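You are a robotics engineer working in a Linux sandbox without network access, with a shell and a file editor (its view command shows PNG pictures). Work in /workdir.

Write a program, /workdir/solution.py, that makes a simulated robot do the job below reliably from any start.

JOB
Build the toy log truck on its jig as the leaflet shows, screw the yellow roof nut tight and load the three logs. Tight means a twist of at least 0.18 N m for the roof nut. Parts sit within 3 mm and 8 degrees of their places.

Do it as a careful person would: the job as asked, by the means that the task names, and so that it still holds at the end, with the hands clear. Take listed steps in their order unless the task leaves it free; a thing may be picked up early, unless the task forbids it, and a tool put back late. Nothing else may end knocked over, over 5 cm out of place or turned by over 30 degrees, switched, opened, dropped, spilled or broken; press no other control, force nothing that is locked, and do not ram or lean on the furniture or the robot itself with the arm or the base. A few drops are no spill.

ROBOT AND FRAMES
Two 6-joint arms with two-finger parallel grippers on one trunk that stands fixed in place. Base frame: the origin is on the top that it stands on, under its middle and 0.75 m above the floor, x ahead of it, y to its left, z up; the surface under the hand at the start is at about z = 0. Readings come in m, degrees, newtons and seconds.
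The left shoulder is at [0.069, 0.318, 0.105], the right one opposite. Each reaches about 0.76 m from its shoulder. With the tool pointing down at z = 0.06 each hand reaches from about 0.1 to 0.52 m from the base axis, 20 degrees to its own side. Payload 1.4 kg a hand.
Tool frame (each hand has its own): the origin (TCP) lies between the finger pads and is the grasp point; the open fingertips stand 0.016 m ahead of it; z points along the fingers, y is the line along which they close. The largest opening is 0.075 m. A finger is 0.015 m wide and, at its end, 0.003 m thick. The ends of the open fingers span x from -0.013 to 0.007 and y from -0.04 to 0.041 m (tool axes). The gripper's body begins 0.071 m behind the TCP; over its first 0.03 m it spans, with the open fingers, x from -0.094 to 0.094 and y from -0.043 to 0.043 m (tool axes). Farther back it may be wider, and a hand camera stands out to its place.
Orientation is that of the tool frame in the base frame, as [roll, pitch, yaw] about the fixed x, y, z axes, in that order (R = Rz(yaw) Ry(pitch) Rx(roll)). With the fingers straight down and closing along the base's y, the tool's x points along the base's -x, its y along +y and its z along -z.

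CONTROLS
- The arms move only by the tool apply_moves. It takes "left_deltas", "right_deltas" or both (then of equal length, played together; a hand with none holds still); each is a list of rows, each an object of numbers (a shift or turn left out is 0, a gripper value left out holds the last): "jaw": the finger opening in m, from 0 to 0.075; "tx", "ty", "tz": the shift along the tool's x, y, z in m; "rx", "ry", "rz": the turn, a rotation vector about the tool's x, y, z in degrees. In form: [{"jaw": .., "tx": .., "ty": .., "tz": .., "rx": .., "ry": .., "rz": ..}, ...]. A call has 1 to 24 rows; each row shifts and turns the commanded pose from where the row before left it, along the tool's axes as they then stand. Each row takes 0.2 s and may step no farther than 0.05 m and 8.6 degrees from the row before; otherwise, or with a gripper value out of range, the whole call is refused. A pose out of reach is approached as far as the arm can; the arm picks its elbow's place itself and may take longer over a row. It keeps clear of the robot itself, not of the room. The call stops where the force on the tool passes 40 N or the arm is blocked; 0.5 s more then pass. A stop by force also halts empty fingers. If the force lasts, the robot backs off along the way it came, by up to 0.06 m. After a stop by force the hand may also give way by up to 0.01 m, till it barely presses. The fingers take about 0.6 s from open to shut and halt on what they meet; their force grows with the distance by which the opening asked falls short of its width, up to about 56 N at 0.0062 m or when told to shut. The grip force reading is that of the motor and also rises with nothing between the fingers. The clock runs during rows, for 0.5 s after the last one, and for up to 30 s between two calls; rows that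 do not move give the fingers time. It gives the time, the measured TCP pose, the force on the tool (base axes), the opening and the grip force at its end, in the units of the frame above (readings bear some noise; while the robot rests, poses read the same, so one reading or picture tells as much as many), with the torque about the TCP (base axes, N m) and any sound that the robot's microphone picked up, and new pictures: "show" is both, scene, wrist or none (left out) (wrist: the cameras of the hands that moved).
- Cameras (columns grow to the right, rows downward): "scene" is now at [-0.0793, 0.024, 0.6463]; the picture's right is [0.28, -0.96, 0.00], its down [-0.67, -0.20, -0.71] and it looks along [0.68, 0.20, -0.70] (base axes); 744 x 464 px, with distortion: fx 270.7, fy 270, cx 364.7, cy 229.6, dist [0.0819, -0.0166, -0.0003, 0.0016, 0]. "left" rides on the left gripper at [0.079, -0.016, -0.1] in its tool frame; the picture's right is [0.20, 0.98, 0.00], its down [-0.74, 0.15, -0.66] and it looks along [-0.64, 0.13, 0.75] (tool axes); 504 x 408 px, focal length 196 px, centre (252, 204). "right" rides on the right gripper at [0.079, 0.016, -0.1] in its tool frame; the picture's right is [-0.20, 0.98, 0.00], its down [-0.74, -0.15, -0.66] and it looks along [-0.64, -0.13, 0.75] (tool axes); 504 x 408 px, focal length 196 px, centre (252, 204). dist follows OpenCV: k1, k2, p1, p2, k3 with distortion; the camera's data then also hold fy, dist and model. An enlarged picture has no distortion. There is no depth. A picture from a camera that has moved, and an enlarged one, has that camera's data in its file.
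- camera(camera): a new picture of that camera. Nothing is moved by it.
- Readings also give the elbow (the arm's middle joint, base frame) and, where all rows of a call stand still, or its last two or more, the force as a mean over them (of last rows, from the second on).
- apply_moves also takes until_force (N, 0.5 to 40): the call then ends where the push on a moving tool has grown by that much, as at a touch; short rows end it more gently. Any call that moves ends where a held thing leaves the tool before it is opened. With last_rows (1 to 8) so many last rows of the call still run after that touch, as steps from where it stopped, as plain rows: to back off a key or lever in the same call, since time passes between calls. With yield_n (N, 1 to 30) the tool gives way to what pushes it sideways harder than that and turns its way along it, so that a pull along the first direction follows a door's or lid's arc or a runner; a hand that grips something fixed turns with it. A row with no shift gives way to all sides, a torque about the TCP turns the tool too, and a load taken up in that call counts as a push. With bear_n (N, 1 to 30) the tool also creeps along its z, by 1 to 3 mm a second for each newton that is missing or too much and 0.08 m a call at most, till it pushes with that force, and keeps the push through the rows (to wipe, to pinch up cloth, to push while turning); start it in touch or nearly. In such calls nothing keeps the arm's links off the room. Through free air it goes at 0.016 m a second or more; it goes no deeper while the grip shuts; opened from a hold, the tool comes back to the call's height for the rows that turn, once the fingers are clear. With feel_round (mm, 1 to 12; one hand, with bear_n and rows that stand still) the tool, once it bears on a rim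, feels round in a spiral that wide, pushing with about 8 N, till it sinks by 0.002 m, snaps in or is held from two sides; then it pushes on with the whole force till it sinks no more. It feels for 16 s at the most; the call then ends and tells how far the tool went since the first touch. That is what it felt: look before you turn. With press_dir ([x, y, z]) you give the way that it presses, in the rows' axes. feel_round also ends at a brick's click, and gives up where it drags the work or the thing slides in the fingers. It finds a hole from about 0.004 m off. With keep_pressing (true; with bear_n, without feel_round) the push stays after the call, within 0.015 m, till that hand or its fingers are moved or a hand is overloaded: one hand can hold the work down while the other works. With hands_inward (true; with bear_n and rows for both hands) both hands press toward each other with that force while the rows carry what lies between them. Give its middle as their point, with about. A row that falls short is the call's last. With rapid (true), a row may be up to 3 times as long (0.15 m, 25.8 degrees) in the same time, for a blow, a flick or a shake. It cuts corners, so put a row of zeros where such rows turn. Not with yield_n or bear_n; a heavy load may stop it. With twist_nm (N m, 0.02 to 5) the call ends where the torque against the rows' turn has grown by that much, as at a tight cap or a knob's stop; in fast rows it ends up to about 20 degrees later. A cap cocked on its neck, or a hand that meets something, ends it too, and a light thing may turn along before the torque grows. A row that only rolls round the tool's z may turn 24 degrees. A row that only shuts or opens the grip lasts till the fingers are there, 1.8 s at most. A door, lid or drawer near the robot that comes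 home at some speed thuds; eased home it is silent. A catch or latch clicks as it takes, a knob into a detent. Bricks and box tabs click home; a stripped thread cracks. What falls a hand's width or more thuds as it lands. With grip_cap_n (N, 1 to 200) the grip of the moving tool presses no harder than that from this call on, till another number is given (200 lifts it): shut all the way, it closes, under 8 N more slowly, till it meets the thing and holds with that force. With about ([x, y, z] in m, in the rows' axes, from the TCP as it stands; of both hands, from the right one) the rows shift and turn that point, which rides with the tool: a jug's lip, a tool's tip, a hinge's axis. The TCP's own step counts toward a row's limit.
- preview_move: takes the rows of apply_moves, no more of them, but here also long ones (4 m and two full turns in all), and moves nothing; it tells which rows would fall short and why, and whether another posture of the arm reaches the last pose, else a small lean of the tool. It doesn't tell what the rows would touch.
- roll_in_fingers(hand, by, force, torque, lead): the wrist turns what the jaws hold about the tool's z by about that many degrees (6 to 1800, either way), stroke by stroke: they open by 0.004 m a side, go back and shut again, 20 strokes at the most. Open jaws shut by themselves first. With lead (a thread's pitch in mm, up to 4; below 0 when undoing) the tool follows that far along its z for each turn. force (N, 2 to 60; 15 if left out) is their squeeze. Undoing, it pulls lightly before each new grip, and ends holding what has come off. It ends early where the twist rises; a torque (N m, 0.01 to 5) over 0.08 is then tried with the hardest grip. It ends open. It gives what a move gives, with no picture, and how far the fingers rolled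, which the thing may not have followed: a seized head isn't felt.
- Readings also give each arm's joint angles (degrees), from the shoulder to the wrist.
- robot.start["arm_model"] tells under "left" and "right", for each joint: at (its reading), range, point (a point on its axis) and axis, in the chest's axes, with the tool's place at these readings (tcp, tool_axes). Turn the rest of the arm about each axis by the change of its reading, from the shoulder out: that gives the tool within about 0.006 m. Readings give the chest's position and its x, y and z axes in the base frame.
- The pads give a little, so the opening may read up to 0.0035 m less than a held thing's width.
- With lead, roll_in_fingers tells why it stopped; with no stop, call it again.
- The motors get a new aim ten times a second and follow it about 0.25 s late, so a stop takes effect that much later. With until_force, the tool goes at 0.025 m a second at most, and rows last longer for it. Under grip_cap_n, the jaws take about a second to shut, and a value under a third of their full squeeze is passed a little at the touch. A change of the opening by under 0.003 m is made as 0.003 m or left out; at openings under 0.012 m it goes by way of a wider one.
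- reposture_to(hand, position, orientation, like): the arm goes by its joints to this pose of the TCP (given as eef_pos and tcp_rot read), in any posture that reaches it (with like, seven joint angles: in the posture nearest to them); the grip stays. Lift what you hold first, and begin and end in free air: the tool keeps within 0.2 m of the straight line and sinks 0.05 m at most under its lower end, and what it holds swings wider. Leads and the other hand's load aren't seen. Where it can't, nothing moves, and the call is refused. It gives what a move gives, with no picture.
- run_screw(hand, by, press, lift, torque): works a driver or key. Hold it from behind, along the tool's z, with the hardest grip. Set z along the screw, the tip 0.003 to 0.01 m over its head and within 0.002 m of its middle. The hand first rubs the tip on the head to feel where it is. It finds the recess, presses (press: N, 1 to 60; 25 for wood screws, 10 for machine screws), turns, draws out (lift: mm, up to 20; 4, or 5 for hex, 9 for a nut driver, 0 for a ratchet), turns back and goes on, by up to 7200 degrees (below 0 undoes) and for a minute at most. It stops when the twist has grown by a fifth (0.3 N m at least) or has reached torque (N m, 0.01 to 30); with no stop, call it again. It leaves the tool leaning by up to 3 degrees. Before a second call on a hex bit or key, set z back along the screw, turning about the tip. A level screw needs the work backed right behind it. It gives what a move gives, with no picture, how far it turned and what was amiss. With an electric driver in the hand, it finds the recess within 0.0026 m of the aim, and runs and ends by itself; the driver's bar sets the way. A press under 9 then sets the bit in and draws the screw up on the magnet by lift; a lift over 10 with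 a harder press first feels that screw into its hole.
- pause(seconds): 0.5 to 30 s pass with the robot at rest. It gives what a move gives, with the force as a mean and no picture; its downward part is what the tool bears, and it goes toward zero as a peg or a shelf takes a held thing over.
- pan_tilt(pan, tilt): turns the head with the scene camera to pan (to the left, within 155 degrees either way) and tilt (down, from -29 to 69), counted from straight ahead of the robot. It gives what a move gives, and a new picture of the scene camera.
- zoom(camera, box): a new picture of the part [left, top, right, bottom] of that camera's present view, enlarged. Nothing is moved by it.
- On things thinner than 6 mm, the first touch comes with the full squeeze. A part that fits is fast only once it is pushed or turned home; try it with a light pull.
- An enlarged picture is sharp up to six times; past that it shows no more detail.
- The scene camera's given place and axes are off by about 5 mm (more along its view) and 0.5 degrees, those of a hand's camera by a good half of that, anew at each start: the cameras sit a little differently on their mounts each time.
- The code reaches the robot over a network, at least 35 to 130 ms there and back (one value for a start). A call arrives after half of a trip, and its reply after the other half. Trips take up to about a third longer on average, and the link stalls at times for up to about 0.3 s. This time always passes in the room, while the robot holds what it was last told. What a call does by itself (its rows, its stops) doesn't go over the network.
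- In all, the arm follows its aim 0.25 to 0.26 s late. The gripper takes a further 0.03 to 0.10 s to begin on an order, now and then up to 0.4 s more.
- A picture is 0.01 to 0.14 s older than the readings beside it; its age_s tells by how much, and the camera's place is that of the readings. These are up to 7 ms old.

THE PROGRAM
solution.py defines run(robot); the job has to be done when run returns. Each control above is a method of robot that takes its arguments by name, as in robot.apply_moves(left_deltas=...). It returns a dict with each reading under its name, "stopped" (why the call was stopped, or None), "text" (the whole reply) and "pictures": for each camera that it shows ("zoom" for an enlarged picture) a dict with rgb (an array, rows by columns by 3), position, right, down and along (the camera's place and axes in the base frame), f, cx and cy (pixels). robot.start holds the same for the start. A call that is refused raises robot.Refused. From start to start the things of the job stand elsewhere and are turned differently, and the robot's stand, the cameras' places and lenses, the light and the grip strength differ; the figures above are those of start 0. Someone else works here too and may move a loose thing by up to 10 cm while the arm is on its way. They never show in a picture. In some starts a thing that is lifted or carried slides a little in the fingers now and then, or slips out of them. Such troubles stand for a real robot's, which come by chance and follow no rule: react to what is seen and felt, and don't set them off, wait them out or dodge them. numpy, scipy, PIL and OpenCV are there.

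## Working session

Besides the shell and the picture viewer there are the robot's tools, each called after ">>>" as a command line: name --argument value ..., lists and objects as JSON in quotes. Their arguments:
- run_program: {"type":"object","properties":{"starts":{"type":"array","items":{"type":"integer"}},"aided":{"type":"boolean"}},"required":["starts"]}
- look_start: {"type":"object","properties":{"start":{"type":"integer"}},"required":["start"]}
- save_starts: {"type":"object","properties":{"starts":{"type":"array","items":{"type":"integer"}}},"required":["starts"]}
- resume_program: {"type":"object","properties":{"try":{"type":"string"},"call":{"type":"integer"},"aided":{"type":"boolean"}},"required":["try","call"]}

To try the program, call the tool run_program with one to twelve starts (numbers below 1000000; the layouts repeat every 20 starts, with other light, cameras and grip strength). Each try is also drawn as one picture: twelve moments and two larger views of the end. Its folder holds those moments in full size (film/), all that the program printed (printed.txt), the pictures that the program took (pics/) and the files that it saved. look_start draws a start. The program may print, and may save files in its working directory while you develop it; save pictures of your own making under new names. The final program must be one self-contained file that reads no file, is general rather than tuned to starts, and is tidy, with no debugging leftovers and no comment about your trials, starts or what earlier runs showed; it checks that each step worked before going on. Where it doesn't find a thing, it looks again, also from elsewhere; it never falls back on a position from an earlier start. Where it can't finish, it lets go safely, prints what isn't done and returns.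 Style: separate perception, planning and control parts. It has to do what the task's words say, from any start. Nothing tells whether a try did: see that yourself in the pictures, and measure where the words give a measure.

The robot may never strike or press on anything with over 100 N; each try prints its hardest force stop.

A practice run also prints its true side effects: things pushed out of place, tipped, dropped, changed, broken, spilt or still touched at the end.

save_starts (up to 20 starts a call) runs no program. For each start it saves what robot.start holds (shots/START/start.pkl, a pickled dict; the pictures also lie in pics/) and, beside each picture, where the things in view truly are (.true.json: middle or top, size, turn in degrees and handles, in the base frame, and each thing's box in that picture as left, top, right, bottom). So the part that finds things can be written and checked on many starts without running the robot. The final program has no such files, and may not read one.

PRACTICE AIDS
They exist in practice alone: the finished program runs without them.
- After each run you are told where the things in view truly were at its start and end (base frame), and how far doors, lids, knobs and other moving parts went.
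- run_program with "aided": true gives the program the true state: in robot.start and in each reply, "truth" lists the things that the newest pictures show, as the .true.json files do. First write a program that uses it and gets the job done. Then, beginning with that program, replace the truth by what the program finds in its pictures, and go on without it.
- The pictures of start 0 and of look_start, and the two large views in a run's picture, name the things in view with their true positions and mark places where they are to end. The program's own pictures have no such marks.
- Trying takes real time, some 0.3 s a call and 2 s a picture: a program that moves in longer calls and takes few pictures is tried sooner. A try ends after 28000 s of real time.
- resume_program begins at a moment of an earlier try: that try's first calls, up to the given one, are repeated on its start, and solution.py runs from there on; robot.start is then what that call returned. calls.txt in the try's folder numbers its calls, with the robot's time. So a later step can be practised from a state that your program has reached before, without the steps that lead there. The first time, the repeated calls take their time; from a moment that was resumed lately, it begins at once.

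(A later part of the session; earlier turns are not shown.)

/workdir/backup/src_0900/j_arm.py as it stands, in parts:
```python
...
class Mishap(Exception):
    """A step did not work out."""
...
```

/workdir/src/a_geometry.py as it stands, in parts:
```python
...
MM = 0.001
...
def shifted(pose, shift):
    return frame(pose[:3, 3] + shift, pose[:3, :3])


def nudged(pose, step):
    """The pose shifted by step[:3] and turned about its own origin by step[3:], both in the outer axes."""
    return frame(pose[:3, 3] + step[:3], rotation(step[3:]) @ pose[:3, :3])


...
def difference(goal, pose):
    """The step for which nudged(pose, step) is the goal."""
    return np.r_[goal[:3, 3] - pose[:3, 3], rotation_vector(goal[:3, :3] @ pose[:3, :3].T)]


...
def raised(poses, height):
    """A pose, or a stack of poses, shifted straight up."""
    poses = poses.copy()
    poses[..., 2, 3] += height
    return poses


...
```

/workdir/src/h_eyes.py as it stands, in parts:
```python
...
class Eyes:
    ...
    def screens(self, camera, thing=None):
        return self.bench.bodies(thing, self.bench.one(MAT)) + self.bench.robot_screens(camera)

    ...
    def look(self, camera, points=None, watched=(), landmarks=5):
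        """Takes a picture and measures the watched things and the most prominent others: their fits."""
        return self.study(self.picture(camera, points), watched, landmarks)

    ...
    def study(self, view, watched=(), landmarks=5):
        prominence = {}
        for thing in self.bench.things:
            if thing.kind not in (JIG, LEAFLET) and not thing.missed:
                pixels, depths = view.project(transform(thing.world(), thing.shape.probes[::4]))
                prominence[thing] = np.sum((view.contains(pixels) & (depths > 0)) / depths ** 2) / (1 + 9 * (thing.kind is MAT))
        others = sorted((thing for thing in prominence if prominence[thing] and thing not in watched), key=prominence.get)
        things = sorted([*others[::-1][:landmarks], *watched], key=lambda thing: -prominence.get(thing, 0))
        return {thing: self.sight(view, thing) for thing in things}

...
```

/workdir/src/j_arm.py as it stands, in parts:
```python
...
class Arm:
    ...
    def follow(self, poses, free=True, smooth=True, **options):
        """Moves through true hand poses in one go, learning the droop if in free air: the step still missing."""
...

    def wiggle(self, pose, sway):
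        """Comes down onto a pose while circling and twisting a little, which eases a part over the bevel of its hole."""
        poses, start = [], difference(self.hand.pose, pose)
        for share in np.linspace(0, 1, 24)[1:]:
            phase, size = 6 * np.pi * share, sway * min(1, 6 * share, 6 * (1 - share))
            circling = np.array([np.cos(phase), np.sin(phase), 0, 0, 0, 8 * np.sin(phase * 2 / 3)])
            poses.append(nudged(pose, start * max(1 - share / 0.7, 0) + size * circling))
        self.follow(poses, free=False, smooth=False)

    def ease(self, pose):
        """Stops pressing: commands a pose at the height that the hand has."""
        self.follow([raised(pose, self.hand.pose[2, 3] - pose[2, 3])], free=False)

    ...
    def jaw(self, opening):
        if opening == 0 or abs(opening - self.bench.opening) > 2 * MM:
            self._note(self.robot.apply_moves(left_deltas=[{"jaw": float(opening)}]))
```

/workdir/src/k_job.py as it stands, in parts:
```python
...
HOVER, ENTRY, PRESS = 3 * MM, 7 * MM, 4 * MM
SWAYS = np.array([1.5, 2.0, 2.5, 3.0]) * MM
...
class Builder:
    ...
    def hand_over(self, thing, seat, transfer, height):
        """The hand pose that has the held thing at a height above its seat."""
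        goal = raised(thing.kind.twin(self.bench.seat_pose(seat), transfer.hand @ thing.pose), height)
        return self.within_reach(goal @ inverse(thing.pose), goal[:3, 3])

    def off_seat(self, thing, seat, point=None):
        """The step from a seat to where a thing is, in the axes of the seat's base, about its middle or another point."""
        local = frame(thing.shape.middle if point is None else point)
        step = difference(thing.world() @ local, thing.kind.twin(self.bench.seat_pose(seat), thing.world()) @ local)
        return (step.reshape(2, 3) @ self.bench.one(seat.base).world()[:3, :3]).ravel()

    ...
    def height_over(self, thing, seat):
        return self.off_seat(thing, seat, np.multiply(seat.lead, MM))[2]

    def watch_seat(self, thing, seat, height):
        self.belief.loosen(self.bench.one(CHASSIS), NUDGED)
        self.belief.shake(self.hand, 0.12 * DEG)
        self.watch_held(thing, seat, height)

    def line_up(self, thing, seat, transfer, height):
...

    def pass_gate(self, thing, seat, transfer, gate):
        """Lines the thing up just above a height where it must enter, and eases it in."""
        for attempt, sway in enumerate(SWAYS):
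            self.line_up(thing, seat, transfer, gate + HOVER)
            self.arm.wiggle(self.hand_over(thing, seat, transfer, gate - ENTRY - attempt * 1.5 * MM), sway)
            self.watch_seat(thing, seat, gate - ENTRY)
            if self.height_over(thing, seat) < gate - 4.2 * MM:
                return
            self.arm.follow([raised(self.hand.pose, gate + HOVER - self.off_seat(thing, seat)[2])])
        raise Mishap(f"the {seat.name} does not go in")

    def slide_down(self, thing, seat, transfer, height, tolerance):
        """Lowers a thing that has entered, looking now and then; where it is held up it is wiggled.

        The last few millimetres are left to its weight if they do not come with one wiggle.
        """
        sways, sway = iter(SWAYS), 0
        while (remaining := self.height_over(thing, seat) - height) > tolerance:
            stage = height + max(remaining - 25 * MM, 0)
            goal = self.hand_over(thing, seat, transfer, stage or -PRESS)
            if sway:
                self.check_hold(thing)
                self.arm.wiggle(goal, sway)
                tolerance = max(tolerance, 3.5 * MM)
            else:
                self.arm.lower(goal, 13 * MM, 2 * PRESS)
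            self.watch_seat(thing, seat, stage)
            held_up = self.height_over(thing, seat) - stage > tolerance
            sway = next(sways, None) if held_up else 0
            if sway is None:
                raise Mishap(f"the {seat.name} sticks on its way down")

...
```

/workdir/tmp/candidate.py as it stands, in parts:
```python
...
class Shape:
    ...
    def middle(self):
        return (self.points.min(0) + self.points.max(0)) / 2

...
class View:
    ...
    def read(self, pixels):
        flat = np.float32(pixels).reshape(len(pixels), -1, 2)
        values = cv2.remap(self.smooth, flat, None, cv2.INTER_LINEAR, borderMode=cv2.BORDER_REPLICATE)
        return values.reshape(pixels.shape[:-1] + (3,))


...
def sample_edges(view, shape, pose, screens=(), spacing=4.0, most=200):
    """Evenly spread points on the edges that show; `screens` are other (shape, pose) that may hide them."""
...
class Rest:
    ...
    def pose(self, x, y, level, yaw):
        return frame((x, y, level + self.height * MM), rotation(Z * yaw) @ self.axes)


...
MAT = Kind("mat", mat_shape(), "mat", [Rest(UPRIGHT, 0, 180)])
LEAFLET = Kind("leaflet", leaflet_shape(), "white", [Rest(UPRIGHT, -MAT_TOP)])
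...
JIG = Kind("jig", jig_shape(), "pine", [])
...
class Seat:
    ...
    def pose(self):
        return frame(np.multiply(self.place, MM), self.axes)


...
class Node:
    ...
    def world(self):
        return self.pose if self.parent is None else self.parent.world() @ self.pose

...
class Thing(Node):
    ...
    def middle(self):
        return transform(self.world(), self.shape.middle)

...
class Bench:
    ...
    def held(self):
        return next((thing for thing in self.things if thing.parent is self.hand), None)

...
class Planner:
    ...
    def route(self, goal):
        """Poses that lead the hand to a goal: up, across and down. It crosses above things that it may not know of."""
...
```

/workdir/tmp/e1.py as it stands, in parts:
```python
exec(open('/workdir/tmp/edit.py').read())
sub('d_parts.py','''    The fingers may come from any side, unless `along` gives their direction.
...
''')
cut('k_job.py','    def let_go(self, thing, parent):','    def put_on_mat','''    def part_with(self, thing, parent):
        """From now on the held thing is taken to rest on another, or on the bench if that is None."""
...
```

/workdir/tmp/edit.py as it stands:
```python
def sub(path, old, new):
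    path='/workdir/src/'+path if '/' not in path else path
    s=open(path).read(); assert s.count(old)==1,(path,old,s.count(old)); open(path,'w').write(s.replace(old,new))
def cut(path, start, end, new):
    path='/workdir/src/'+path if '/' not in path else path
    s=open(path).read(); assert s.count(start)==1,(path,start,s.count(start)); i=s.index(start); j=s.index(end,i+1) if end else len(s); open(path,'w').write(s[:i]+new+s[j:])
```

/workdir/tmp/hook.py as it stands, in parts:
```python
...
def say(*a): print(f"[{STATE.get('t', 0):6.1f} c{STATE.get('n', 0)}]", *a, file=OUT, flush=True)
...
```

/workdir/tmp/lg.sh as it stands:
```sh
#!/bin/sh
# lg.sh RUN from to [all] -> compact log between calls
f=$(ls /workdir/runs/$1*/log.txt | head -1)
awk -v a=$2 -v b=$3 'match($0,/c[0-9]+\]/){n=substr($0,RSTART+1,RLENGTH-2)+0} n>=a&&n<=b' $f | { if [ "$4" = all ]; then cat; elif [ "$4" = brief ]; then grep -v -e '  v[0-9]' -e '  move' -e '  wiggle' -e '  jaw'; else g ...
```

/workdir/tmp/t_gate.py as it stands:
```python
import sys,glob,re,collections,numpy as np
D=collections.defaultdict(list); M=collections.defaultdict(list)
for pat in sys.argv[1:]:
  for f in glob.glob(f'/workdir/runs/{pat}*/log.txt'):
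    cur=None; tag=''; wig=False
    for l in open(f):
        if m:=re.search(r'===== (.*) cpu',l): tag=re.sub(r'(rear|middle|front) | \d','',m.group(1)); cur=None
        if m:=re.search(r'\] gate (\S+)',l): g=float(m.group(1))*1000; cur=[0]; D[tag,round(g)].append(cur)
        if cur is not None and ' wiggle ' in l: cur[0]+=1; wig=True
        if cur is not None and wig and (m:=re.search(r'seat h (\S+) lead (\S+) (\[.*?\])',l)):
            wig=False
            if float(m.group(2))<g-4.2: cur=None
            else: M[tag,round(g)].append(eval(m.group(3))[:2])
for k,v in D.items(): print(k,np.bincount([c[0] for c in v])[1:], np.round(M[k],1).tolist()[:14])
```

```bash
cd /workdir; cat > /tmp/e.py <<'E'
exec(open('/workdir/tmp/edit.py').read())
cut('j_arm.py','    def wiggle','    def ease','''    def wiggle(self, pose, sway):
        """Gets in line over a pose and comes down onto it while circling and twisting, which eases a part into its hole."""
        poses, start = [], difference(self.hand.pose, pose)
        for share in np.linspace(0, 1, 24)[1:]:
            phase, size = 6 * np.pi * share, sway * min(1, 5 * share ** 2 + share, 6 * (1 - share))
            circling = np.array([np.cos(phase), np.sin(phase), 0, 0, 0, 8 * np.sin(phase * 2 / 3)])
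            left = np.maximum(1 - share / np.array([0.15, 0.15, 0.75, 0.15, 0.15, 0.15]), 0)
            poses.append(nudged(pose, start * left + size * circling))
        self.follow(poses, free=False, smooth=False)

''')
cut('k_job.py','    def pass_gate','    def slide_down','''    def pass_gate(self, thing, seat, transfer, gate):
        """Lines the thing up just above a height where it must enter, and eases it in; a miss is allowed for next time."""
        allowance = np.zeros(3)
        for attempt, sway in enumerate(SWAYS):
            self.line_up(thing, seat, transfer, gate + HOVER)
            goal = self.hand_over(thing, seat, transfer, gate - ENTRY - attempt * 1.5 * MM)
            self.arm.wiggle(shifted(goal, allowance), sway)
            self.watch_seat(thing, seat, gate - ENTRY)
            if self.height_over(thing, seat) < gate - 4.2 * MM:
                return
            miss = difference(self.hand.pose, self.hand_over(thing, seat, transfer, gate))[:3] * (1, 1, 0)
            allowance = np.clip(allowance - miss / 2, -2 * MM, 2 * MM)
            self.arm.follow([raised(self.hand.pose, gate + HOVER - self.off_seat(thing, seat)[2])])
        raise Mishap(f"the {seat.name} does not go in")

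''')
cut('h_eyes.py','        prominence = {}','        others = sorted','''        """Measures the watched things and those that show the most edges, the plainest first: their fits."""
        prominence = {thing: len(sample_edges(view, thing.shape, thing.world(), self.screens(view.camera, thing), 12))
                      / (1 + 9 * (thing.kind is MAT))
                      for thing in self.bench.things if thing.kind not in (JIG, LEAFLET) and not thing.missed}
''')
sub('h_eyes.py','''        """Takes a picture and measures the watched things and the most prominent others: their fits."""
''','')
E
python3 /tmp/e.py; sed -n '/def look/,/def calibrate/p' src/h_eyes.py; sed -n 1,123p src/a_geometry.py | grep -n -A4 "def difference\|def shifted\|def nudged"; W=170 sh tmp/lg.sh 032_start29 940 980 brief | head -30
cat > tmp/drops.py <<'E'

# ---- dev: forced drops ----
_install = Builder.install
def install(self, seat): STATE['builder'] = self; return _install(self, seat)
Builder.install = install
_travel = Builder.travel
def travel(self, pose):
    t = self.bench.held()
    if 'rng' not in STATE: STATE['rng'] = np.random.default_rng(int(abs(self.hand.pose[0, 3]) * 1e7)); STATE['dropped'] = {}
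    rng, done = STATE['rng'], STATE['dropped']
    if t is None or t.kind in done or t.kind in globals().get('NO_DROP', ()) or (t.kind.count > 1 and rng.random() < 0.4): return _travel(self, pose)
    done[t.kind] = 1; poses = self.planner.route(pose); n = 0 if rng.random() < 0.4 else int(len(poses) * rng.uniform(0, 0.35))
    if n: self.arm.follow(poses[:n])
    say('FORCED DROP', t.kind.name, (t.middle() / MM).round(0)); print(f"c{STATE.get('n')} DROP {t.kind.name} {(t.middle() / MM).round(0)}")
    self.arm.jaw(min(self.bench.opening + 0.008, 0.075)); self.arm.jaw(0); t.missed = True
    raise Mishap('left the tool (forced)')
Builder.travel = travel
E
./build.sh tmp/hook.py tmp/drops.py
```

```text
    def look(self, camera, points=None, watched=(), landmarks=5):
        return self.study(self.picture(camera, points), watched, landmarks)

    def take_bearings(self):
        """Finds where the hand truly is from a wide view of the bench: the view, or None if that fails."""
        view = self.picture("left")
        if not self.locate_hand(view):
            return None
        self.study(view, landmarks=9)
        return view

    def study(self, view, watched=(), landmarks=5):
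        """Measures the watched things and those that show the most edges, the plainest first: their fits."""
        prominence = {thing: len(sample_edges(view, thing.shape, thing.world(), self.screens(view.camera, thing), 12))
                      / (1 + 9 * (thing.kind is MAT))
                      for thing in self.bench.things if thing.kind not in (JIG, LEAFLET) and not thing.missed}
        others = sorted((thing for thing in prominence if prominence[thing] and thing not in watched), key=prominence.get)
        things = sorted([*others[::-1][:landmarks], *watched], key=lambda thing: -prominence.get(thing, 0))
        return {thing: self.sight(view, thing) for thing in things}

    def calibrate_mount(self):
74:def shifted(pose, shift):
75-    return frame(pose[:3, 3] + shift, pose[:3, :3])
76-
77-
78:def nudged(pose, step):
79-    """The pose shifted by step[:3] and turned about its own origin by step[3:], both in the outer axes."""
80-    return frame(pose[:3, 3] + step[:3], rotation(step[3:]) @ pose[:3, :3])
81-
82-
--
88:def difference(goal, pose):
89-    """The step for which nudged(pose, step) is the goal."""
90-    return np.r_[goal[:3, 3] - pose[:3, 3], rotation_vector(goal[:3, :3] @ pose[:3, :3].T)]
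91-
92-
c949] JUMP [-0.1,-0.4,1.3,0.6,0,0.2]
c949] MISHAP in check_hold the log slid in the fingers
c949] RECOVER True
c950] ===== log 3 cpu 183 wall 1820
c950] MISHAP in transfer no way is found to bring the log 3 from where it is to its place
c950] RECOVER True
c951] ===== log 3 cpu 183 wall 1821
c951] MISHAP in transfer no way is found to bring the log 3 from where it is to its place
c951] RECOVER 0
c966] forget log [430. 560. 22.] False
c966] ===== log 3 cpu 184 wall 1841
c970] found log [431. 563. 20.] [-0.98 0.18 0. ]
c971] forget log [431. 563. 20.] False
c971] examine scene True yaw 171
c971] plan (431,563,31) face -10 lean 0 -> (347,391,97) face 88 lean 0 direct w 18 cost 0.8
c975] JUMP [-3.1,-1.1,-2.1,-0.2,-0.9,-0.1]
c975] examine left True yaw -16
2604 solution.py
```

>>> run_program --starts '[40,41,43,46,47,48]'

```text
start 40: the program ran to its end; ended at 1359 s after 1162 calls; force stops 0; side effects: none; picture: runs/033_start40/film.png
truly, at the start (base frame, m): wheel set middle [0.262, 0.529, 0.035], turned -90.0 degrees; wheel set middle [0.262, 0.614, 0.035], turned -90.0 degrees; wheel set middle [0.262, 0.699, 0.035], turned -90.0 degrees; truck deck middle [0.377, 0.631, 0.019], turned -90.0 degrees; truck cab middle [0.482, 0.623, 0.043], turned 61.0 degrees; truck hood middle [0.449, 0.395, 0.025], turned 136.0 degrees; cab roof middle [0.472, 0.732, 0.019], turned -90.0 degrees; exhaust stack middle [0.44, 0.154, 0.033], turned -134.0 degrees; load stake middle [0.247, 0.08, 0.039], turned -90.0 degrees; load stake middle [0.297, 0.08, 0.039], turned -90.0 degrees; load stake middle [0.347, 0.08, 0.039], turned -90.0 degrees; load stake middle [0.397, 0.08, 0.039], turned -90.0 degrees; toy log middle [0.267, -0.032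, 0.02], turned -148.0 degrees; toy log middle [0.337, -0.032, 0.02], turned -148.0 degrees; toy log middle [0.407, -0.032, 0.02], turned -147.0 degrees; truck chassis middle [0.342, 0.332, 0.08], turned -90.0 degrees
truly, at the end (base frame, m): wheel set middle [0.346, 0.426, 0.036], turned -92.0 degrees; wheel set middle [0.345, 0.365, 0.036], turned -92.0 degrees; wheel set middle [0.34, 0.241, 0.036], turned 88.0 degrees; truck deck middle [0.343, 0.331, 0.051], turned -92.0 degrees; truck cab middle [0.341, 0.291, 0.091], turned -2.0 degrees; truck hood middle [0.34, 0.233, 0.073], turned -91.0 degrees; cab roof middle [0.341, 0.291, 0.118], turned -92.0 degrees; exhaust stack middle [0.34, 0.241, 0.097], turned -119.0 degrees; load stake middle [0.368, 0.352, 0.074], turned 1.0 degrees; load stake middle [0.32, 0.353, 0.074], turned -53.0 degrees; load stake middle [0.37, 0.436, 0.074], turned 90.0 degrees; load stake middle [0.323, 0.437, 0.074], turned -27.0 degrees; toy log middle [0.335, 0.395, 0.068], turned -2.0 degrees; toy log middle [0.345, 0.395, 0.083], turned 178.0 degrees; roof nut middle [0.342, 0.29, 0.137], turned -89.0 degrees; truck chassis middle [0.343, 0.332, 0.08], turned -92.0 degrees
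c122 DROP wheel set [255. 704.  73.]
c124 front wheel set: left the tool (forced)
c195 DROP deck [369. 635.  57.]
c197 deck: left the tool (forced)
c290 DROP hood [445. 405. 141.]
c292 hood: left the tool (forced)
c317 hood: the hood slid in the fingers
c362 DROP cab [474. 630.  81.]
c364 cab: left the tool (forced)
c460 DROP roof [464. 740.  79.]
c462 roof: left the tool (forced)
c540 DROP roof nut [238. 385. 166.]
c542 roof nut: left the tool (forced)
c553 roof nut: the roof nut lies otherwise than it seemed
c564 roof nut: the roof nut lies otherwise than it seemed
c767 DROP exhaust stack [435. 162.  69.]
c769 exhaust stack: left the tool (forced)
c903 DROP stake [372. 138. 125.]
c905 stake 3: left the tool (forced)
The truck is built, its roof nut is tight and the logs are loaded.
cpu 289s wall 1987s calls 1162 pics 596

start 41: the program ran to its end; ended at 965 s after 887 calls; force stops 0; side effects: none; picture: runs/033_start41/film.png
truly, at the start (base frame, m): wheel set middle [0.262, 0.529, 0.035], turned -90.0 degrees; wheel set middle [0.262, 0.614, 0.035], turned -90.0 degrees; wheel set middle [0.262, 0.699, 0.035], turned -90.0 degrees; truck deck middle [0.37, 0.661, 0.019], turned 87.0 degrees; truck cab middle [0.441, 0.37, 0.043], turned -1.0 degrees; truck hood middle [0.486, 0.44, 0.025], turned -5.0 degrees; cab roof middle [0.492, 0.645, 0.019], turned -11.0 degrees; exhaust stack middle [0.462, 0.129, 0.033], turned 177.0 degrees; load stake middle [0.247, 0.08, 0.039], turned -90.0 degrees; load stake middle [0.297, 0.08, 0.039], turned -90.0 degrees; load stake middle [0.347, 0.08, 0.039], turned -90.0 degrees; load stake middle [0.397, 0.08, 0.039], turned -90.0 degrees; toy log middle [0.267, -0.032, 0.02], turned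 -151.0 degrees; toy log middle [0.337, -0.032, 0.02], turned -150.0 degrees; toy log middle [0.407, -0.032, 0.02], turned -148.0 degrees; roof nut middle [0.271, 0.184, 0.022], turned -90.0 degrees
truly, at the end (base frame, m): wheel set middle [0.346, 0.425, 0.036], turned -92.0 degrees; wheel set middle [0.345, 0.365, 0.036], turned -92.0 degrees; wheel set middle [0.341, 0.24, 0.036], turned 88.0 degrees; truck deck middle [0.343, 0.331, 0.051], turned -92.0 degrees; truck cab middle [0.342, 0.29, 0.091], turned -89.0 degrees; truck hood middle [0.34, 0.232, 0.073], turned -91.0 degrees; cab roof middle [0.342, 0.29, 0.118], turned -89.0 degrees; exhaust stack middle [0.34, 0.24, 0.097], turned -163.0 degrees; load stake middle [0.238, 0.12, 0.015], turned -138.0 degrees; load stake middle [0.297, 0.08, 0.039], turned -90.0 degrees; load stake middle [0.347, 0.08, 0.039], turned -90.0 degrees; load stake middle [0.397, 0.08, 0.039], turned -90.0 degrees; toy log middle [0.267, -0.032, 0.02], turned 180.0 degrees; toy log middle [0.337, -0.032, 0.02], turned 179.0 degrees; toy log middle [0.407, -0.032, 0.02], turned 0.0 degrees; roof nut middle [0.342, 0.29, 0.137], turned 36.0 degrees
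c99 DROP wheel set [260. 612.  80.]
c101 middle wheel set: left the tool (forced)
c210 DROP deck [366. 656.  53.]
c212 deck: left the tool (forced)
c307 DROP hood [483. 437.  67.]
c309 hood: left the tool (forced)
c357 cab: the cab lies otherwise than it seemed
c380 DROP cab [423. 290.  79.]
c382 cab: left the tool (forced)
c478 DROP roof [489. 543. 187.]
c480 roof: left the tool (forced)
c549 DROP roof nut [265. 183.  61.]
c551 roof nut: left the tool (forced)
c750 DROP exhaust stack [457. 127.  75.]
c752 exhaust stack: left the tool (forced)
c812 DROP stake [258.  87. 184.]
c814 stake 1: left the tool (forced)
c821 stake 1: no way is found to bring the stake 1 from where it is to its place
c827 stake 1: no way is found to bring the stake 1 from where it is to its place
c833 stake 1: no way is found to bring the stake 1 from where it is to its place
c839 stake 1: no way is found to bring the stake 1 from where it is to its place
c845 stake 1: no way is found to bring the stake 1 from where it is to its place
c851 stake 1: no way is found to bring the stake 1 from where it is to its place
c857 stake 1: no way is found to bring the stake 1 from where it is to its place
c863 stake 1: no way is found to bring the stake 1 from where it is to its place
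c869 stake 1: no way is found to bring the stake 1 from where it is to its place
c875 stake 1: no way is found to bring the stake 1 from where it is to its place
c881 stake 1: no way is found to bring the stake 1 from where it is to its place
Stopped: the stake 1 could not be put in its place
Not done: stake 1, stake 2, stake 3, stake 4, log 1, log 2, log 3.
cpu 214s wall 1509s calls 887 pics 445

start 43: the program ran to its end; ended at 1045 s after 961 calls; force stops 0; side effects: none; picture: runs/033_start43/film.png
truly, at the start (base frame, m): wheel set middle [0.262, 0.529, 0.035], turned -90.0 degrees; wheel set middle [0.262, 0.614, 0.035], turned -90.0 degrees; wheel set middle [0.262, 0.699, 0.035], turned -90.0 degrees; truck deck middle [0.377, 0.631, 0.019], turned -90.0 degrees; truck cab middle [0.422, 0.456, 0.043], turned -102.0 degrees; truck hood middle [0.476, 0.378, 0.025], turned 12.0 degrees; cab roof middle [0.472, 0.732, 0.019], turned -90.0 degrees; exhaust stack middle [0.458, 0.208, 0.033], turned -110.0 degrees; load stake middle [0.247, 0.08, 0.039], turned -90.0 degrees; load stake middle [0.297, 0.08, 0.039], turned -90.0 degrees; load stake middle [0.347, 0.08, 0.039], turned -90.0 degrees; load stake middle [0.397, 0.08, 0.039], turned -90.0 degrees; toy log middle [0.267, -0.032, 0.02], turned -150.0 degrees; toy log middle [0.337, -0.032, 0.02], turned -149.0 degrees; toy log middle [0.407, -0.032, 0.02], turned -147.0 degrees; roof nut middle [0.163, 0.07, 0.016], turned -40.0 degrees
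truly, at the end (base frame, m): wheel set middle [0.341, 0.24, 0.036], turned -92.0 degrees; wheel set middle [0.344, 0.425, 0.036], turned 88.0 degrees; wheel set middle [0.344, 0.365, 0.036], turned -91.0 degrees; truck deck middle [0.342, 0.331, 0.051], turned -91.0 degrees; truck cab middle [0.342, 0.29, 0.091], turned -92.0 degrees; truck hood middle [0.34, 0.233, 0.073], turned -92.0 degrees; cab roof middle [0.342, 0.29, 0.118], turned 178.0 degrees; exhaust stack middle [0.34, 0.24, 0.097], turned 73.0 degrees; load stake middle [0.253, 0.125, 0.015], turned -133.0 degrees; load stake middle [0.297, 0.08, 0.039], turned -90.0 degrees; load stake middle [0.347, 0.08, 0.039], turned -90.0 degrees; load stake middle [0.397, 0.08, 0.039], turned -90.0 degrees; toy log middle [0.267, -0.032, 0.02], turned 180.0 degrees; toy log middle [0.337, -0.032, 0.02], turned 179.0 degrees; toy log middle [0.407, -0.032, 0.02], turned 0.0 degrees; roof nut middle [0.342, 0.29, 0.137], turned 38.0 degrees
c46 DROP wheel set [271. 520. 116.]
c48 rear wheel set: left the tool (forced)
c215 DROP deck [380. 625.  60.]
c217 deck: left the tool (forced)
c308 DROP hood [479. 374. 135.]
c310 hood: left the tool (forced)
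c331 hood: the arm was stopped (stopped in row 3 (left hand): the held thing left the tool; the commanded pose is now the measured one)
c402 DROP cab [423. 451.  77.]
c404 cab: left the tool (forced)
c496 DROP roof [475. 728.  57.]
c498 roof: left the tool (forced)
c566 DROP roof nut [162.  65.  56.]
c568 roof nut: left the tool (forced)
c579 roof nut: the roof nut lies otherwise than it seemed
c818 DROP exhaust stack [457. 203. 120.]
c820 exhaust stack: left the tool (forced)
c886 DROP stake [278. 101. 186.]
c888 stake 1: left the tool (forced)
c895 stake 1: no way is found to bring the stake 1 from where it is to its place
c901 stake 1: no way is found to bring the stake 1 from where it is to its place
c907 stake 1: no way is found to bring the stake 1 from where it is to its place
c913 stake 1: no way is found to bring the stake 1 from where it is to its place
c919 stake 1: no way is found to bring the stake 1 from where it is to its place
c925 stake 1: no way is found to bring the stake 1 from where it is to its place
c931 stake 1: no way is found to bring the stake 1 from where it is to its place
c937 stake 1: no way is found to bring the stake 1 from where it is to its place
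c943 stake 1: no way is found to bring the stake 1 from where it is to its place
c949 stake 1: no way is found to bring the stake 1 from where it is to its place
c955 stake 1: no way is found to bring the stake 1 from where it is to its place
Stopped: the stake 1 could not be put in its place
Not done: stake 1, stake 2, stake 3, stake 4, log 1, log 2, log 3.
cpu 235s wall 1553s calls 961 pics 469

start 46: the program ran to its end; ended at 307 s after 233 calls; force stops 0; side effects: none; picture: runs/033_start46/film.png
truly, at the start (base frame, m): wheel set middle [0.262, 0.529, 0.035], turned -90.0 degrees; wheel set middle [0.262, 0.614, 0.035], turned -90.0 degrees; wheel set middle [0.262, 0.699, 0.035], turned -90.0 degrees; truck deck middle [0.377, 0.631, 0.019], turned -90.0 degrees; truck cab middle [0.46, 0.345, 0.043], turned -111.0 degrees; truck hood middle [0.472, 0.631, 0.025], turned -90.0 degrees; cab roof middle [0.472, 0.732, 0.019], turned -90.0 degrees; exhaust stack middle [0.448, -0.049, 0.033], turned 25.0 degrees; load stake middle [0.247, 0.08, 0.039], turned -90.0 degrees; load stake middle [0.297, 0.08, 0.039], turned -90.0 degrees; load stake middle [0.347, 0.08, 0.039], turned -90.0 degrees; load stake middle [0.397, 0.08, 0.039], turned -90.0 degrees; toy log middle [0.267, -0.032, 0.02], turned -160.0 degrees; toy log middle [0.337, -0.032, 0.02], turned -160.0 degrees; toy log middle [0.407, -0.032, 0.02], turned -159.0 degrees; roof nut middle [0.19, -0.028, 0.022], turned 110.0 degrees
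truly, at the end (base frame, m): wheel set middle [0.342, 0.424, 0.036], turned -90.0 degrees; wheel set middle [0.292, 0.571, 0.035], turned -102.0 degrees; wheel set middle [0.342, 0.364, 0.036], turned -90.0 degrees; truck deck middle [0.378, 0.631, 0.019], turned -90.0 degrees; truck cab middle [0.46, 0.345, 0.043], turned -111.0 degrees; truck hood middle [0.472, 0.631, 0.025], turned -90.0 degrees; cab roof middle [0.472, 0.732, 0.019], turned -90.0 degrees; exhaust stack middle [0.448, -0.049, 0.033], turned 25.0 degrees; load stake middle [0.247, 0.08, 0.039], turned -90.0 degrees; load stake middle [0.297, 0.08, 0.039], turned -90.0 degrees; load stake middle [0.347, 0.08, 0.039], turned -90.0 degrees; load stake middle [0.397, 0.08, 0.039], turned -90.0 degrees; toy log middle [0.267, -0.032, 0.02], turned -174.0 degrees; toy log middle [0.337, -0.032, 0.02], turned -173.0 degrees; toy log middle [0.407, -0.032, 0.02], turned -164.0 degrees; roof nut middle [0.19, -0.028, 0.022], turned 110.0 degrees
c97 DROP wheel set [310. 559. 121.]
c99 middle wheel set: left the tool (forced)
c165 front wheel set: the wheel set cannot be gripped where it is
c171 front wheel set: the wheel set cannot be gripped where it is
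c177 front wheel set: the wheel set cannot be gripped where it is
c183 front wheel set: the wheel set cannot be gripped where it is
c189 front wheel set: the wheel set cannot be gripped where it is
c195 front wheel set: the wheel set cannot be gripped where it is
c201 front wheel set: the wheel set cannot be gripped where it is
c207 front wheel set: the wheel set cannot be gripped where it is
c213 front wheel set: the wheel set cannot be gripped where it is
c218 front wheel set: the wheel set cannot be gripped where it is
c223 front wheel set: the wheel set cannot be gripped where it is
c228 front wheel set: the wheel set cannot be gripped where it is
Stopped: the front wheel set could not be put in its place
Not done: front wheel set, deck, hood, cab, roof, roof nut, exhaust stack, stake 1, stake 2, stake 3, stake 4, log 1, log 2, log 3.
cpu 171s wall 501s calls 233 pics 133

start 47: the program ran to its end; ended at 1499 s after 1345 calls; force stops 0; side effects: none; picture: runs/033_start47/film.png
truly, at the start (base frame, m): wheel set middle [0.262, 0.529, 0.035], turned -90.0 degrees; wheel set middle [0.262, 0.614, 0.035], turned -90.0 degrees; wheel set middle [0.262, 0.699, 0.035], turned -90.0 degrees; truck deck middle [0.377, 0.631, 0.019], turned -90.0 degrees; truck cab middle [0.449, 0.315, 0.043], turned -159.0 degrees; truck hood middle [0.456, 0.652, 0.025], turned -22.0 degrees; cab roof middle [0.492, 0.75, 0.019], turned 10.0 degrees; exhaust stack middle [0.444, -0.023, 0.033], turned -21.0 degrees; load stake middle [0.247, 0.08, 0.039], turned -90.0 degrees; load stake middle [0.297, 0.08, 0.039], turned -90.0 degrees; load stake middle [0.347, 0.08, 0.039], turned -90.0 degrees; load stake middle [0.397, 0.08, 0.039], turned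 -90.0 degrees; toy log middle [0.267, -0.032, 0.02], turned -153.0 degrees; toy log middle [0.337, -0.032, 0.02], turned -153.0 degrees; toy log middle [0.407, -0.032, 0.02], turned -151.0 degrees; roof nut middle [0.156, 0.166, 0.014], turned -99.0 degrees
truly, at the end (base frame, m): wheel set middle [0.346, 0.425, 0.036], turned -92.0 degrees; wheel set middle [0.343, 0.365, 0.036], turned -92.0 degrees; wheel set middle [0.341, 0.24, 0.036], turned 89.0 degrees; truck deck middle [0.342, 0.331, 0.051], turned -91.0 degrees; truck cab middle [0.341, 0.29, 0.091], turned -92.0 degrees; truck hood middle [0.34, 0.232, 0.073], turned -91.0 degrees; cab roof middle [0.341, 0.29, 0.118], turned -2.0 degrees; exhaust stack middle [0.34, 0.24, 0.097], turned 19.0 degrees; load stake middle [0.367, 0.351, 0.074], turned -46.0 degrees; load stake middle [0.32, 0.353, 0.074], turned -47.0 degrees; load stake middle [0.368, 0.435, 0.074], turned 165.0 degrees; load stake middle [0.322, 0.436, 0.074], turned -23.0 degrees; toy log middle [0.335, 0.392, 0.068], turned -2.0 degrees; toy log middle [0.344, 0.393, 0.083], turned 177.0 degrees; roof nut middle [0.342, 0.29, 0.137], turned 161.0 degrees; truck chassis middle [0.343, 0.332, 0.08], turned -92.0 degrees
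c47 DROP wheel set [262. 531.  73.]
c49 rear wheel set: left the tool (forced)
c190 DROP deck [376. 633. 156.]
c192 deck: left the tool (forced)
c300 hood: the arm was stopped (stopped in row 4 (left hand): the held thing left the tool; the commanded pose is now the measured one)
c401 DROP cab [450. 318.  77.]
c403 cab: left the tool (forced)
c491 DROP roof [491. 751.  49.]
c493 roof: left the tool (forced)
c561 DROP roof nut [190. 159. 135.]
c563 roof nut: left the tool (forced)
c574 roof nut: the roof nut lies otherwise than it seemed
c578 roof nut: the hand has no free way
c818 DROP exhaust stack [448. -21.  70.]
c820 exhaust stack: left the tool (forced)
c991 DROP stake [348.  83. 102.]
c993 stake 3: left the tool (forced)
c1199 DROP log [350. -22. 176.]
c1201 log 2: left the tool (forced)
The truck is built, its roof nut is tight and the logs are loaded.
cpu 312s wall 2238s calls 1345 pics 685

start 48: the program ran to its end; ended at 436 s after 382 calls; force stops 0; side effects: none; picture: runs/033_start48/film.png
truly, at the start (base frame, m): wheel set middle [0.262, 0.529, 0.035], turned -90.0 degrees; wheel set middle [0.262, 0.614, 0.035], turned -90.0 degrees; wheel set middle [0.262, 0.699, 0.035], turned -90.0 degrees; truck deck middle [0.381, 0.714, 0.019], turned 97.0 degrees; truck cab middle [0.427, 0.503, 0.043], turned 157.0 degrees; truck hood middle [0.472, 0.631, 0.025], turned -90.0 degrees; cab roof middle [0.472, 0.732, 0.019], turned -90.0 degrees; exhaust stack middle [0.485, 0.053, 0.033], turned 94.0 degrees; load stake middle [0.247, 0.08, 0.039], turned -90.0 degrees; load stake middle [0.297, 0.08, 0.039], turned -90.0 degrees; load stake middle [0.347, 0.08, 0.039], turned -90.0 degrees; load stake middle [0.397,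 0.08, 0.039], turned -90.0 degrees; toy log middle [0.267, -0.032, 0.02], turned -146.0 degrees; toy log middle [0.337, -0.032, 0.02], turned -146.0 degrees; toy log middle [0.407, -0.032, 0.02], turned -144.0 degrees; truck chassis middle [0.342, 0.332, 0.08], turned -90.0 degrees
truly, at the end (base frame, m): wheel set middle [0.341, 0.239, 0.036], turned -90.0 degrees; wheel set middle [0.342, 0.425, 0.036], turned -90.0 degrees; wheel set middle [0.342, 0.365, 0.036], turned -90.0 degrees; truck deck middle [0.341, 0.33, 0.051], turned -90.0 degrees; truck cab middle [0.427, 0.503, 0.043], turned 157.0 degrees; truck hood middle [0.341, 0.232, 0.073], turned -90.0 degrees; cab roof middle [0.472, 0.732, 0.019], turned -90.0 degrees; exhaust stack middle [0.485, 0.053, 0.033], turned 94.0 degrees; load stake middle [0.247, 0.08, 0.039], turned -90.0 degrees; load stake middle [0.297, 0.08, 0.039], turned -90.0 degrees; load stake middle [0.347, 0.08, 0.039], turned -90.0 degrees; load stake middle [0.397, 0.08, 0.039], turned -90.0 degrees; toy log middle [0.267, -0.032, 0.02], turned 179.0 degrees; toy log middle [0.337, -0.032, 0.02], turned 179.0 degrees; toy log middle [0.407, -0.032, 0.02], turned 1.0 degrees; roof nut middle [0.217, 0.367, 0.022], turned -109.0 degrees
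c46 DROP wheel set [273. 516. 117.]
c48 rear wheel set: left the tool (forced)
c204 DROP deck [388. 695.  55.]
c206 deck: left the tool (forced)
c296 DROP hood [477. 625.  59.]
c298 hood: left the tool (forced)
c347 cab: the hand has no free way
c349 cab: the arm was stopped (out of reach)
c351 cab: the hand has no free way
c352 cab: a pose is out of reach
c354 cab: the hand has no free way
c355 cab: a pose is out of reach
c357 cab: the hand has no free way
c358 cab: a pose is out of reach
c360 cab: the hand has no free way
c361 cab: a pose is out of reach
c363 cab: the hand has no free way
c364 cab: a pose is out of reach
c366 cab: the hand has no free way
c367 cab: a pose is out of reach
c369 cab: the hand has no free way
c370 cab: a pose is out of reach
c372 cab: the hand has no free way
c373 cab: a pose is out of reach
c375 cab: the hand has no free way
c376 cab: a pose is out of reach
c378 cab: the hand has no free way
c379 cab: a pose is out of reach
c381 cab: the hand has no free way
c382 cab: a pose is out of reach
Stopped: the cab could not be put in its place
c382 Stopped: a pose is out of reach
Not done: cab, roof, roof nut, exhaust stack, stake 1, stake 2, stake 3, stake 4, log 1, log 2, log 3.
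cpu 151s wall 672s calls 382 pics 200
```

```bash
cd /workdir; W=230 sh tmp/lg.sh 033_start48 338 356 | head -40; ls runs/033_start48/state*; python3 tmp/t_gate.py 033 | cut -c1-150
```

```text
c339] seat h 0.0 lead -0.5 [-0.1,-0.1,-0.5,0.3,0.2,0] in hand [-1.0,-0.2,-1.8,0.2,0.1,-0.1]
c340] move 1 (345,223,80) face 89 lean 28 miss [-0.2,1.2,-0.3,-0.2,0,0] F [1.1,0.6,-0.3] g 
c341] jaw 0.052 0.0524
c342] move 4 (345,222,114) face 89 lean 28 miss [0.2,0.5,0.5,-0.1,-0.2,0] F [0.1,0,-1.3] 
c345] CHECK True hood [-0.1,0,0,0.0,0,0.4]
c345] ===== cab cpu 133 wall 615
c346] examine scene True yaw 67
c346] plan (433,499,45) face 67 lean 6 -> (346,286,93) face -91 lean 6 direct w 54 cost 0.2
c347] jaw 0.069 0.0694
c347] MISHAP in travel the hand has no free way
c347] RECOVER True
c348] jaw 0.075 0.075
c349] BLOCKED None ip_force: 0.1
right_joint angles: [0.4,26.7,0,73.7,81.8,89.7,0.3]
right_elbow: [0.199,-0.299,0.341]
left joints allow a turn about the tool's z of: [60.0,0]
chest position: [-0.0001,0,0.105]
chest axes: [[1.0,0,0.0],[0,1.0,0],[0,0.0,1.0]]
head pan,tilt: [31.2,49.9]
c349] MISHAP in follow the arm was stopped (out of reach)
c349] ===== cab cpu 135 wall 621
c350] examine scene True yaw 67
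c350] plan (433,499,45) face -23 lean 6 -> (346,286,93) face -91 lean 6 direct w 54 cost 0.2
c351] jaw 0.069 0.069
c351] MISHAP in travel the hand has no free way
c351] RECOVER True
c352] jaw 0.075 0.075
c352] BLOCKED None ip_force: 0.1
right_joint angles: [0.4,26.7,0,73.7,81.8,89.7,0.3]
right_elbow: [0.199,-0.299,0.341]
left joints allow a turn about the tool's z of: [60.0,0]
chest position: [-0.0001,0,0.105]
chest axes: [[1.0,0,0.0],[0,1.0,0],[0,0.0,1.0]]
head pan,tilt: [31.2,49.9]
c352] MISHAP in follow a pose is out of reach
c352] ===== cab cpu 136 wall 626
c353] examine scene True yaw 67
c353] plan (432,497,62) face 67 lean 12 -> (344,286,110) face -1 lean 12 direct w 54 cost 0.3
c354] jaw 0.069 0.069
c354] MISHAP in travel the hand has no free way
runs/033_start48/state_137.bin
runs/033_start48/state_188.bin
runs/033_start48/state_208.bin
runs/033_start48/state_279.bin
runs/033_start48/state_300.bin
runs/033_start48/state_31.bin
runs/033_start48/state_345.bin
runs/033_start48/state_349.bin
runs/033_start48/state_352.bin
runs/033_start48/state_355.bin
runs/033_start48/state_358.bin
runs/033_start48/state_361.bin
runs/033_start48/state_364.bin
runs/033_start48/state_367.bin
runs/033_start48/state_370.bin
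runs/033_start48/state_373.bin
runs/033_start48/state_376.bin
runs/033_start48/state_379.bin
runs/033_start48/state_50.bin
runs/033_start48/state_94.bin
('wheel set', 11) [17] []
('deck', 91) [5] []
('deck', 30) [4 1] [[0.3, 0.3]]
('hood', 14) [4 0 1] [[0.4, 0.5], [-0.7, 0.5]]
('cab', 75) [3 1] [[0.3, 0.5]]
('cab', 28) [4] []
('roof', 12) [3 1] [[0.8, -0.3]]
('exhaust stack', 12) [3 1] [[0.7, 0.6]]
('stake', 13) [6 2] [[-0.9, 1.8], [-1.9, -1.0]]
('log', 40) [4] []
('log', 24) [2] []
```

```bash
cd /workdir; ls; wc -l src/*.py; cat build.sh; ls backup; cp -r src backup/src_033
```

```text
backup
build.sh
pics
runs
shots
solution.py
src
start0
tmp
   123 src/a_geometry.py
   184 src/b_shapes.py
   300 src/c_edges.py
   286 src/d_parts.py
   107 src/e_detect.py
    92 src/f_kinematics.py
   227 src/g_belief.py
   232 src/h_eyes.py
   316 src/i_planner.py
   106 src/j_arm.py
   492 src/k_job.py
  2465 total
#!/bin/sh
# ./build.sh            -> final solution.py ;  ./build.sh tmp/x.py ... -> with dev hooks appended
cd /workdir && cat src/*.py "$@" > tmp/candidate.py && (cd tmp && python -c "import runpy; runpy.run_path('candidate.py')['run']") && cp tmp/candidate.py solution.py && wc -l solution.py
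src_031
src_032
src_0810
src_0900
src_1000
src_1130
src_1230
src_1320
```

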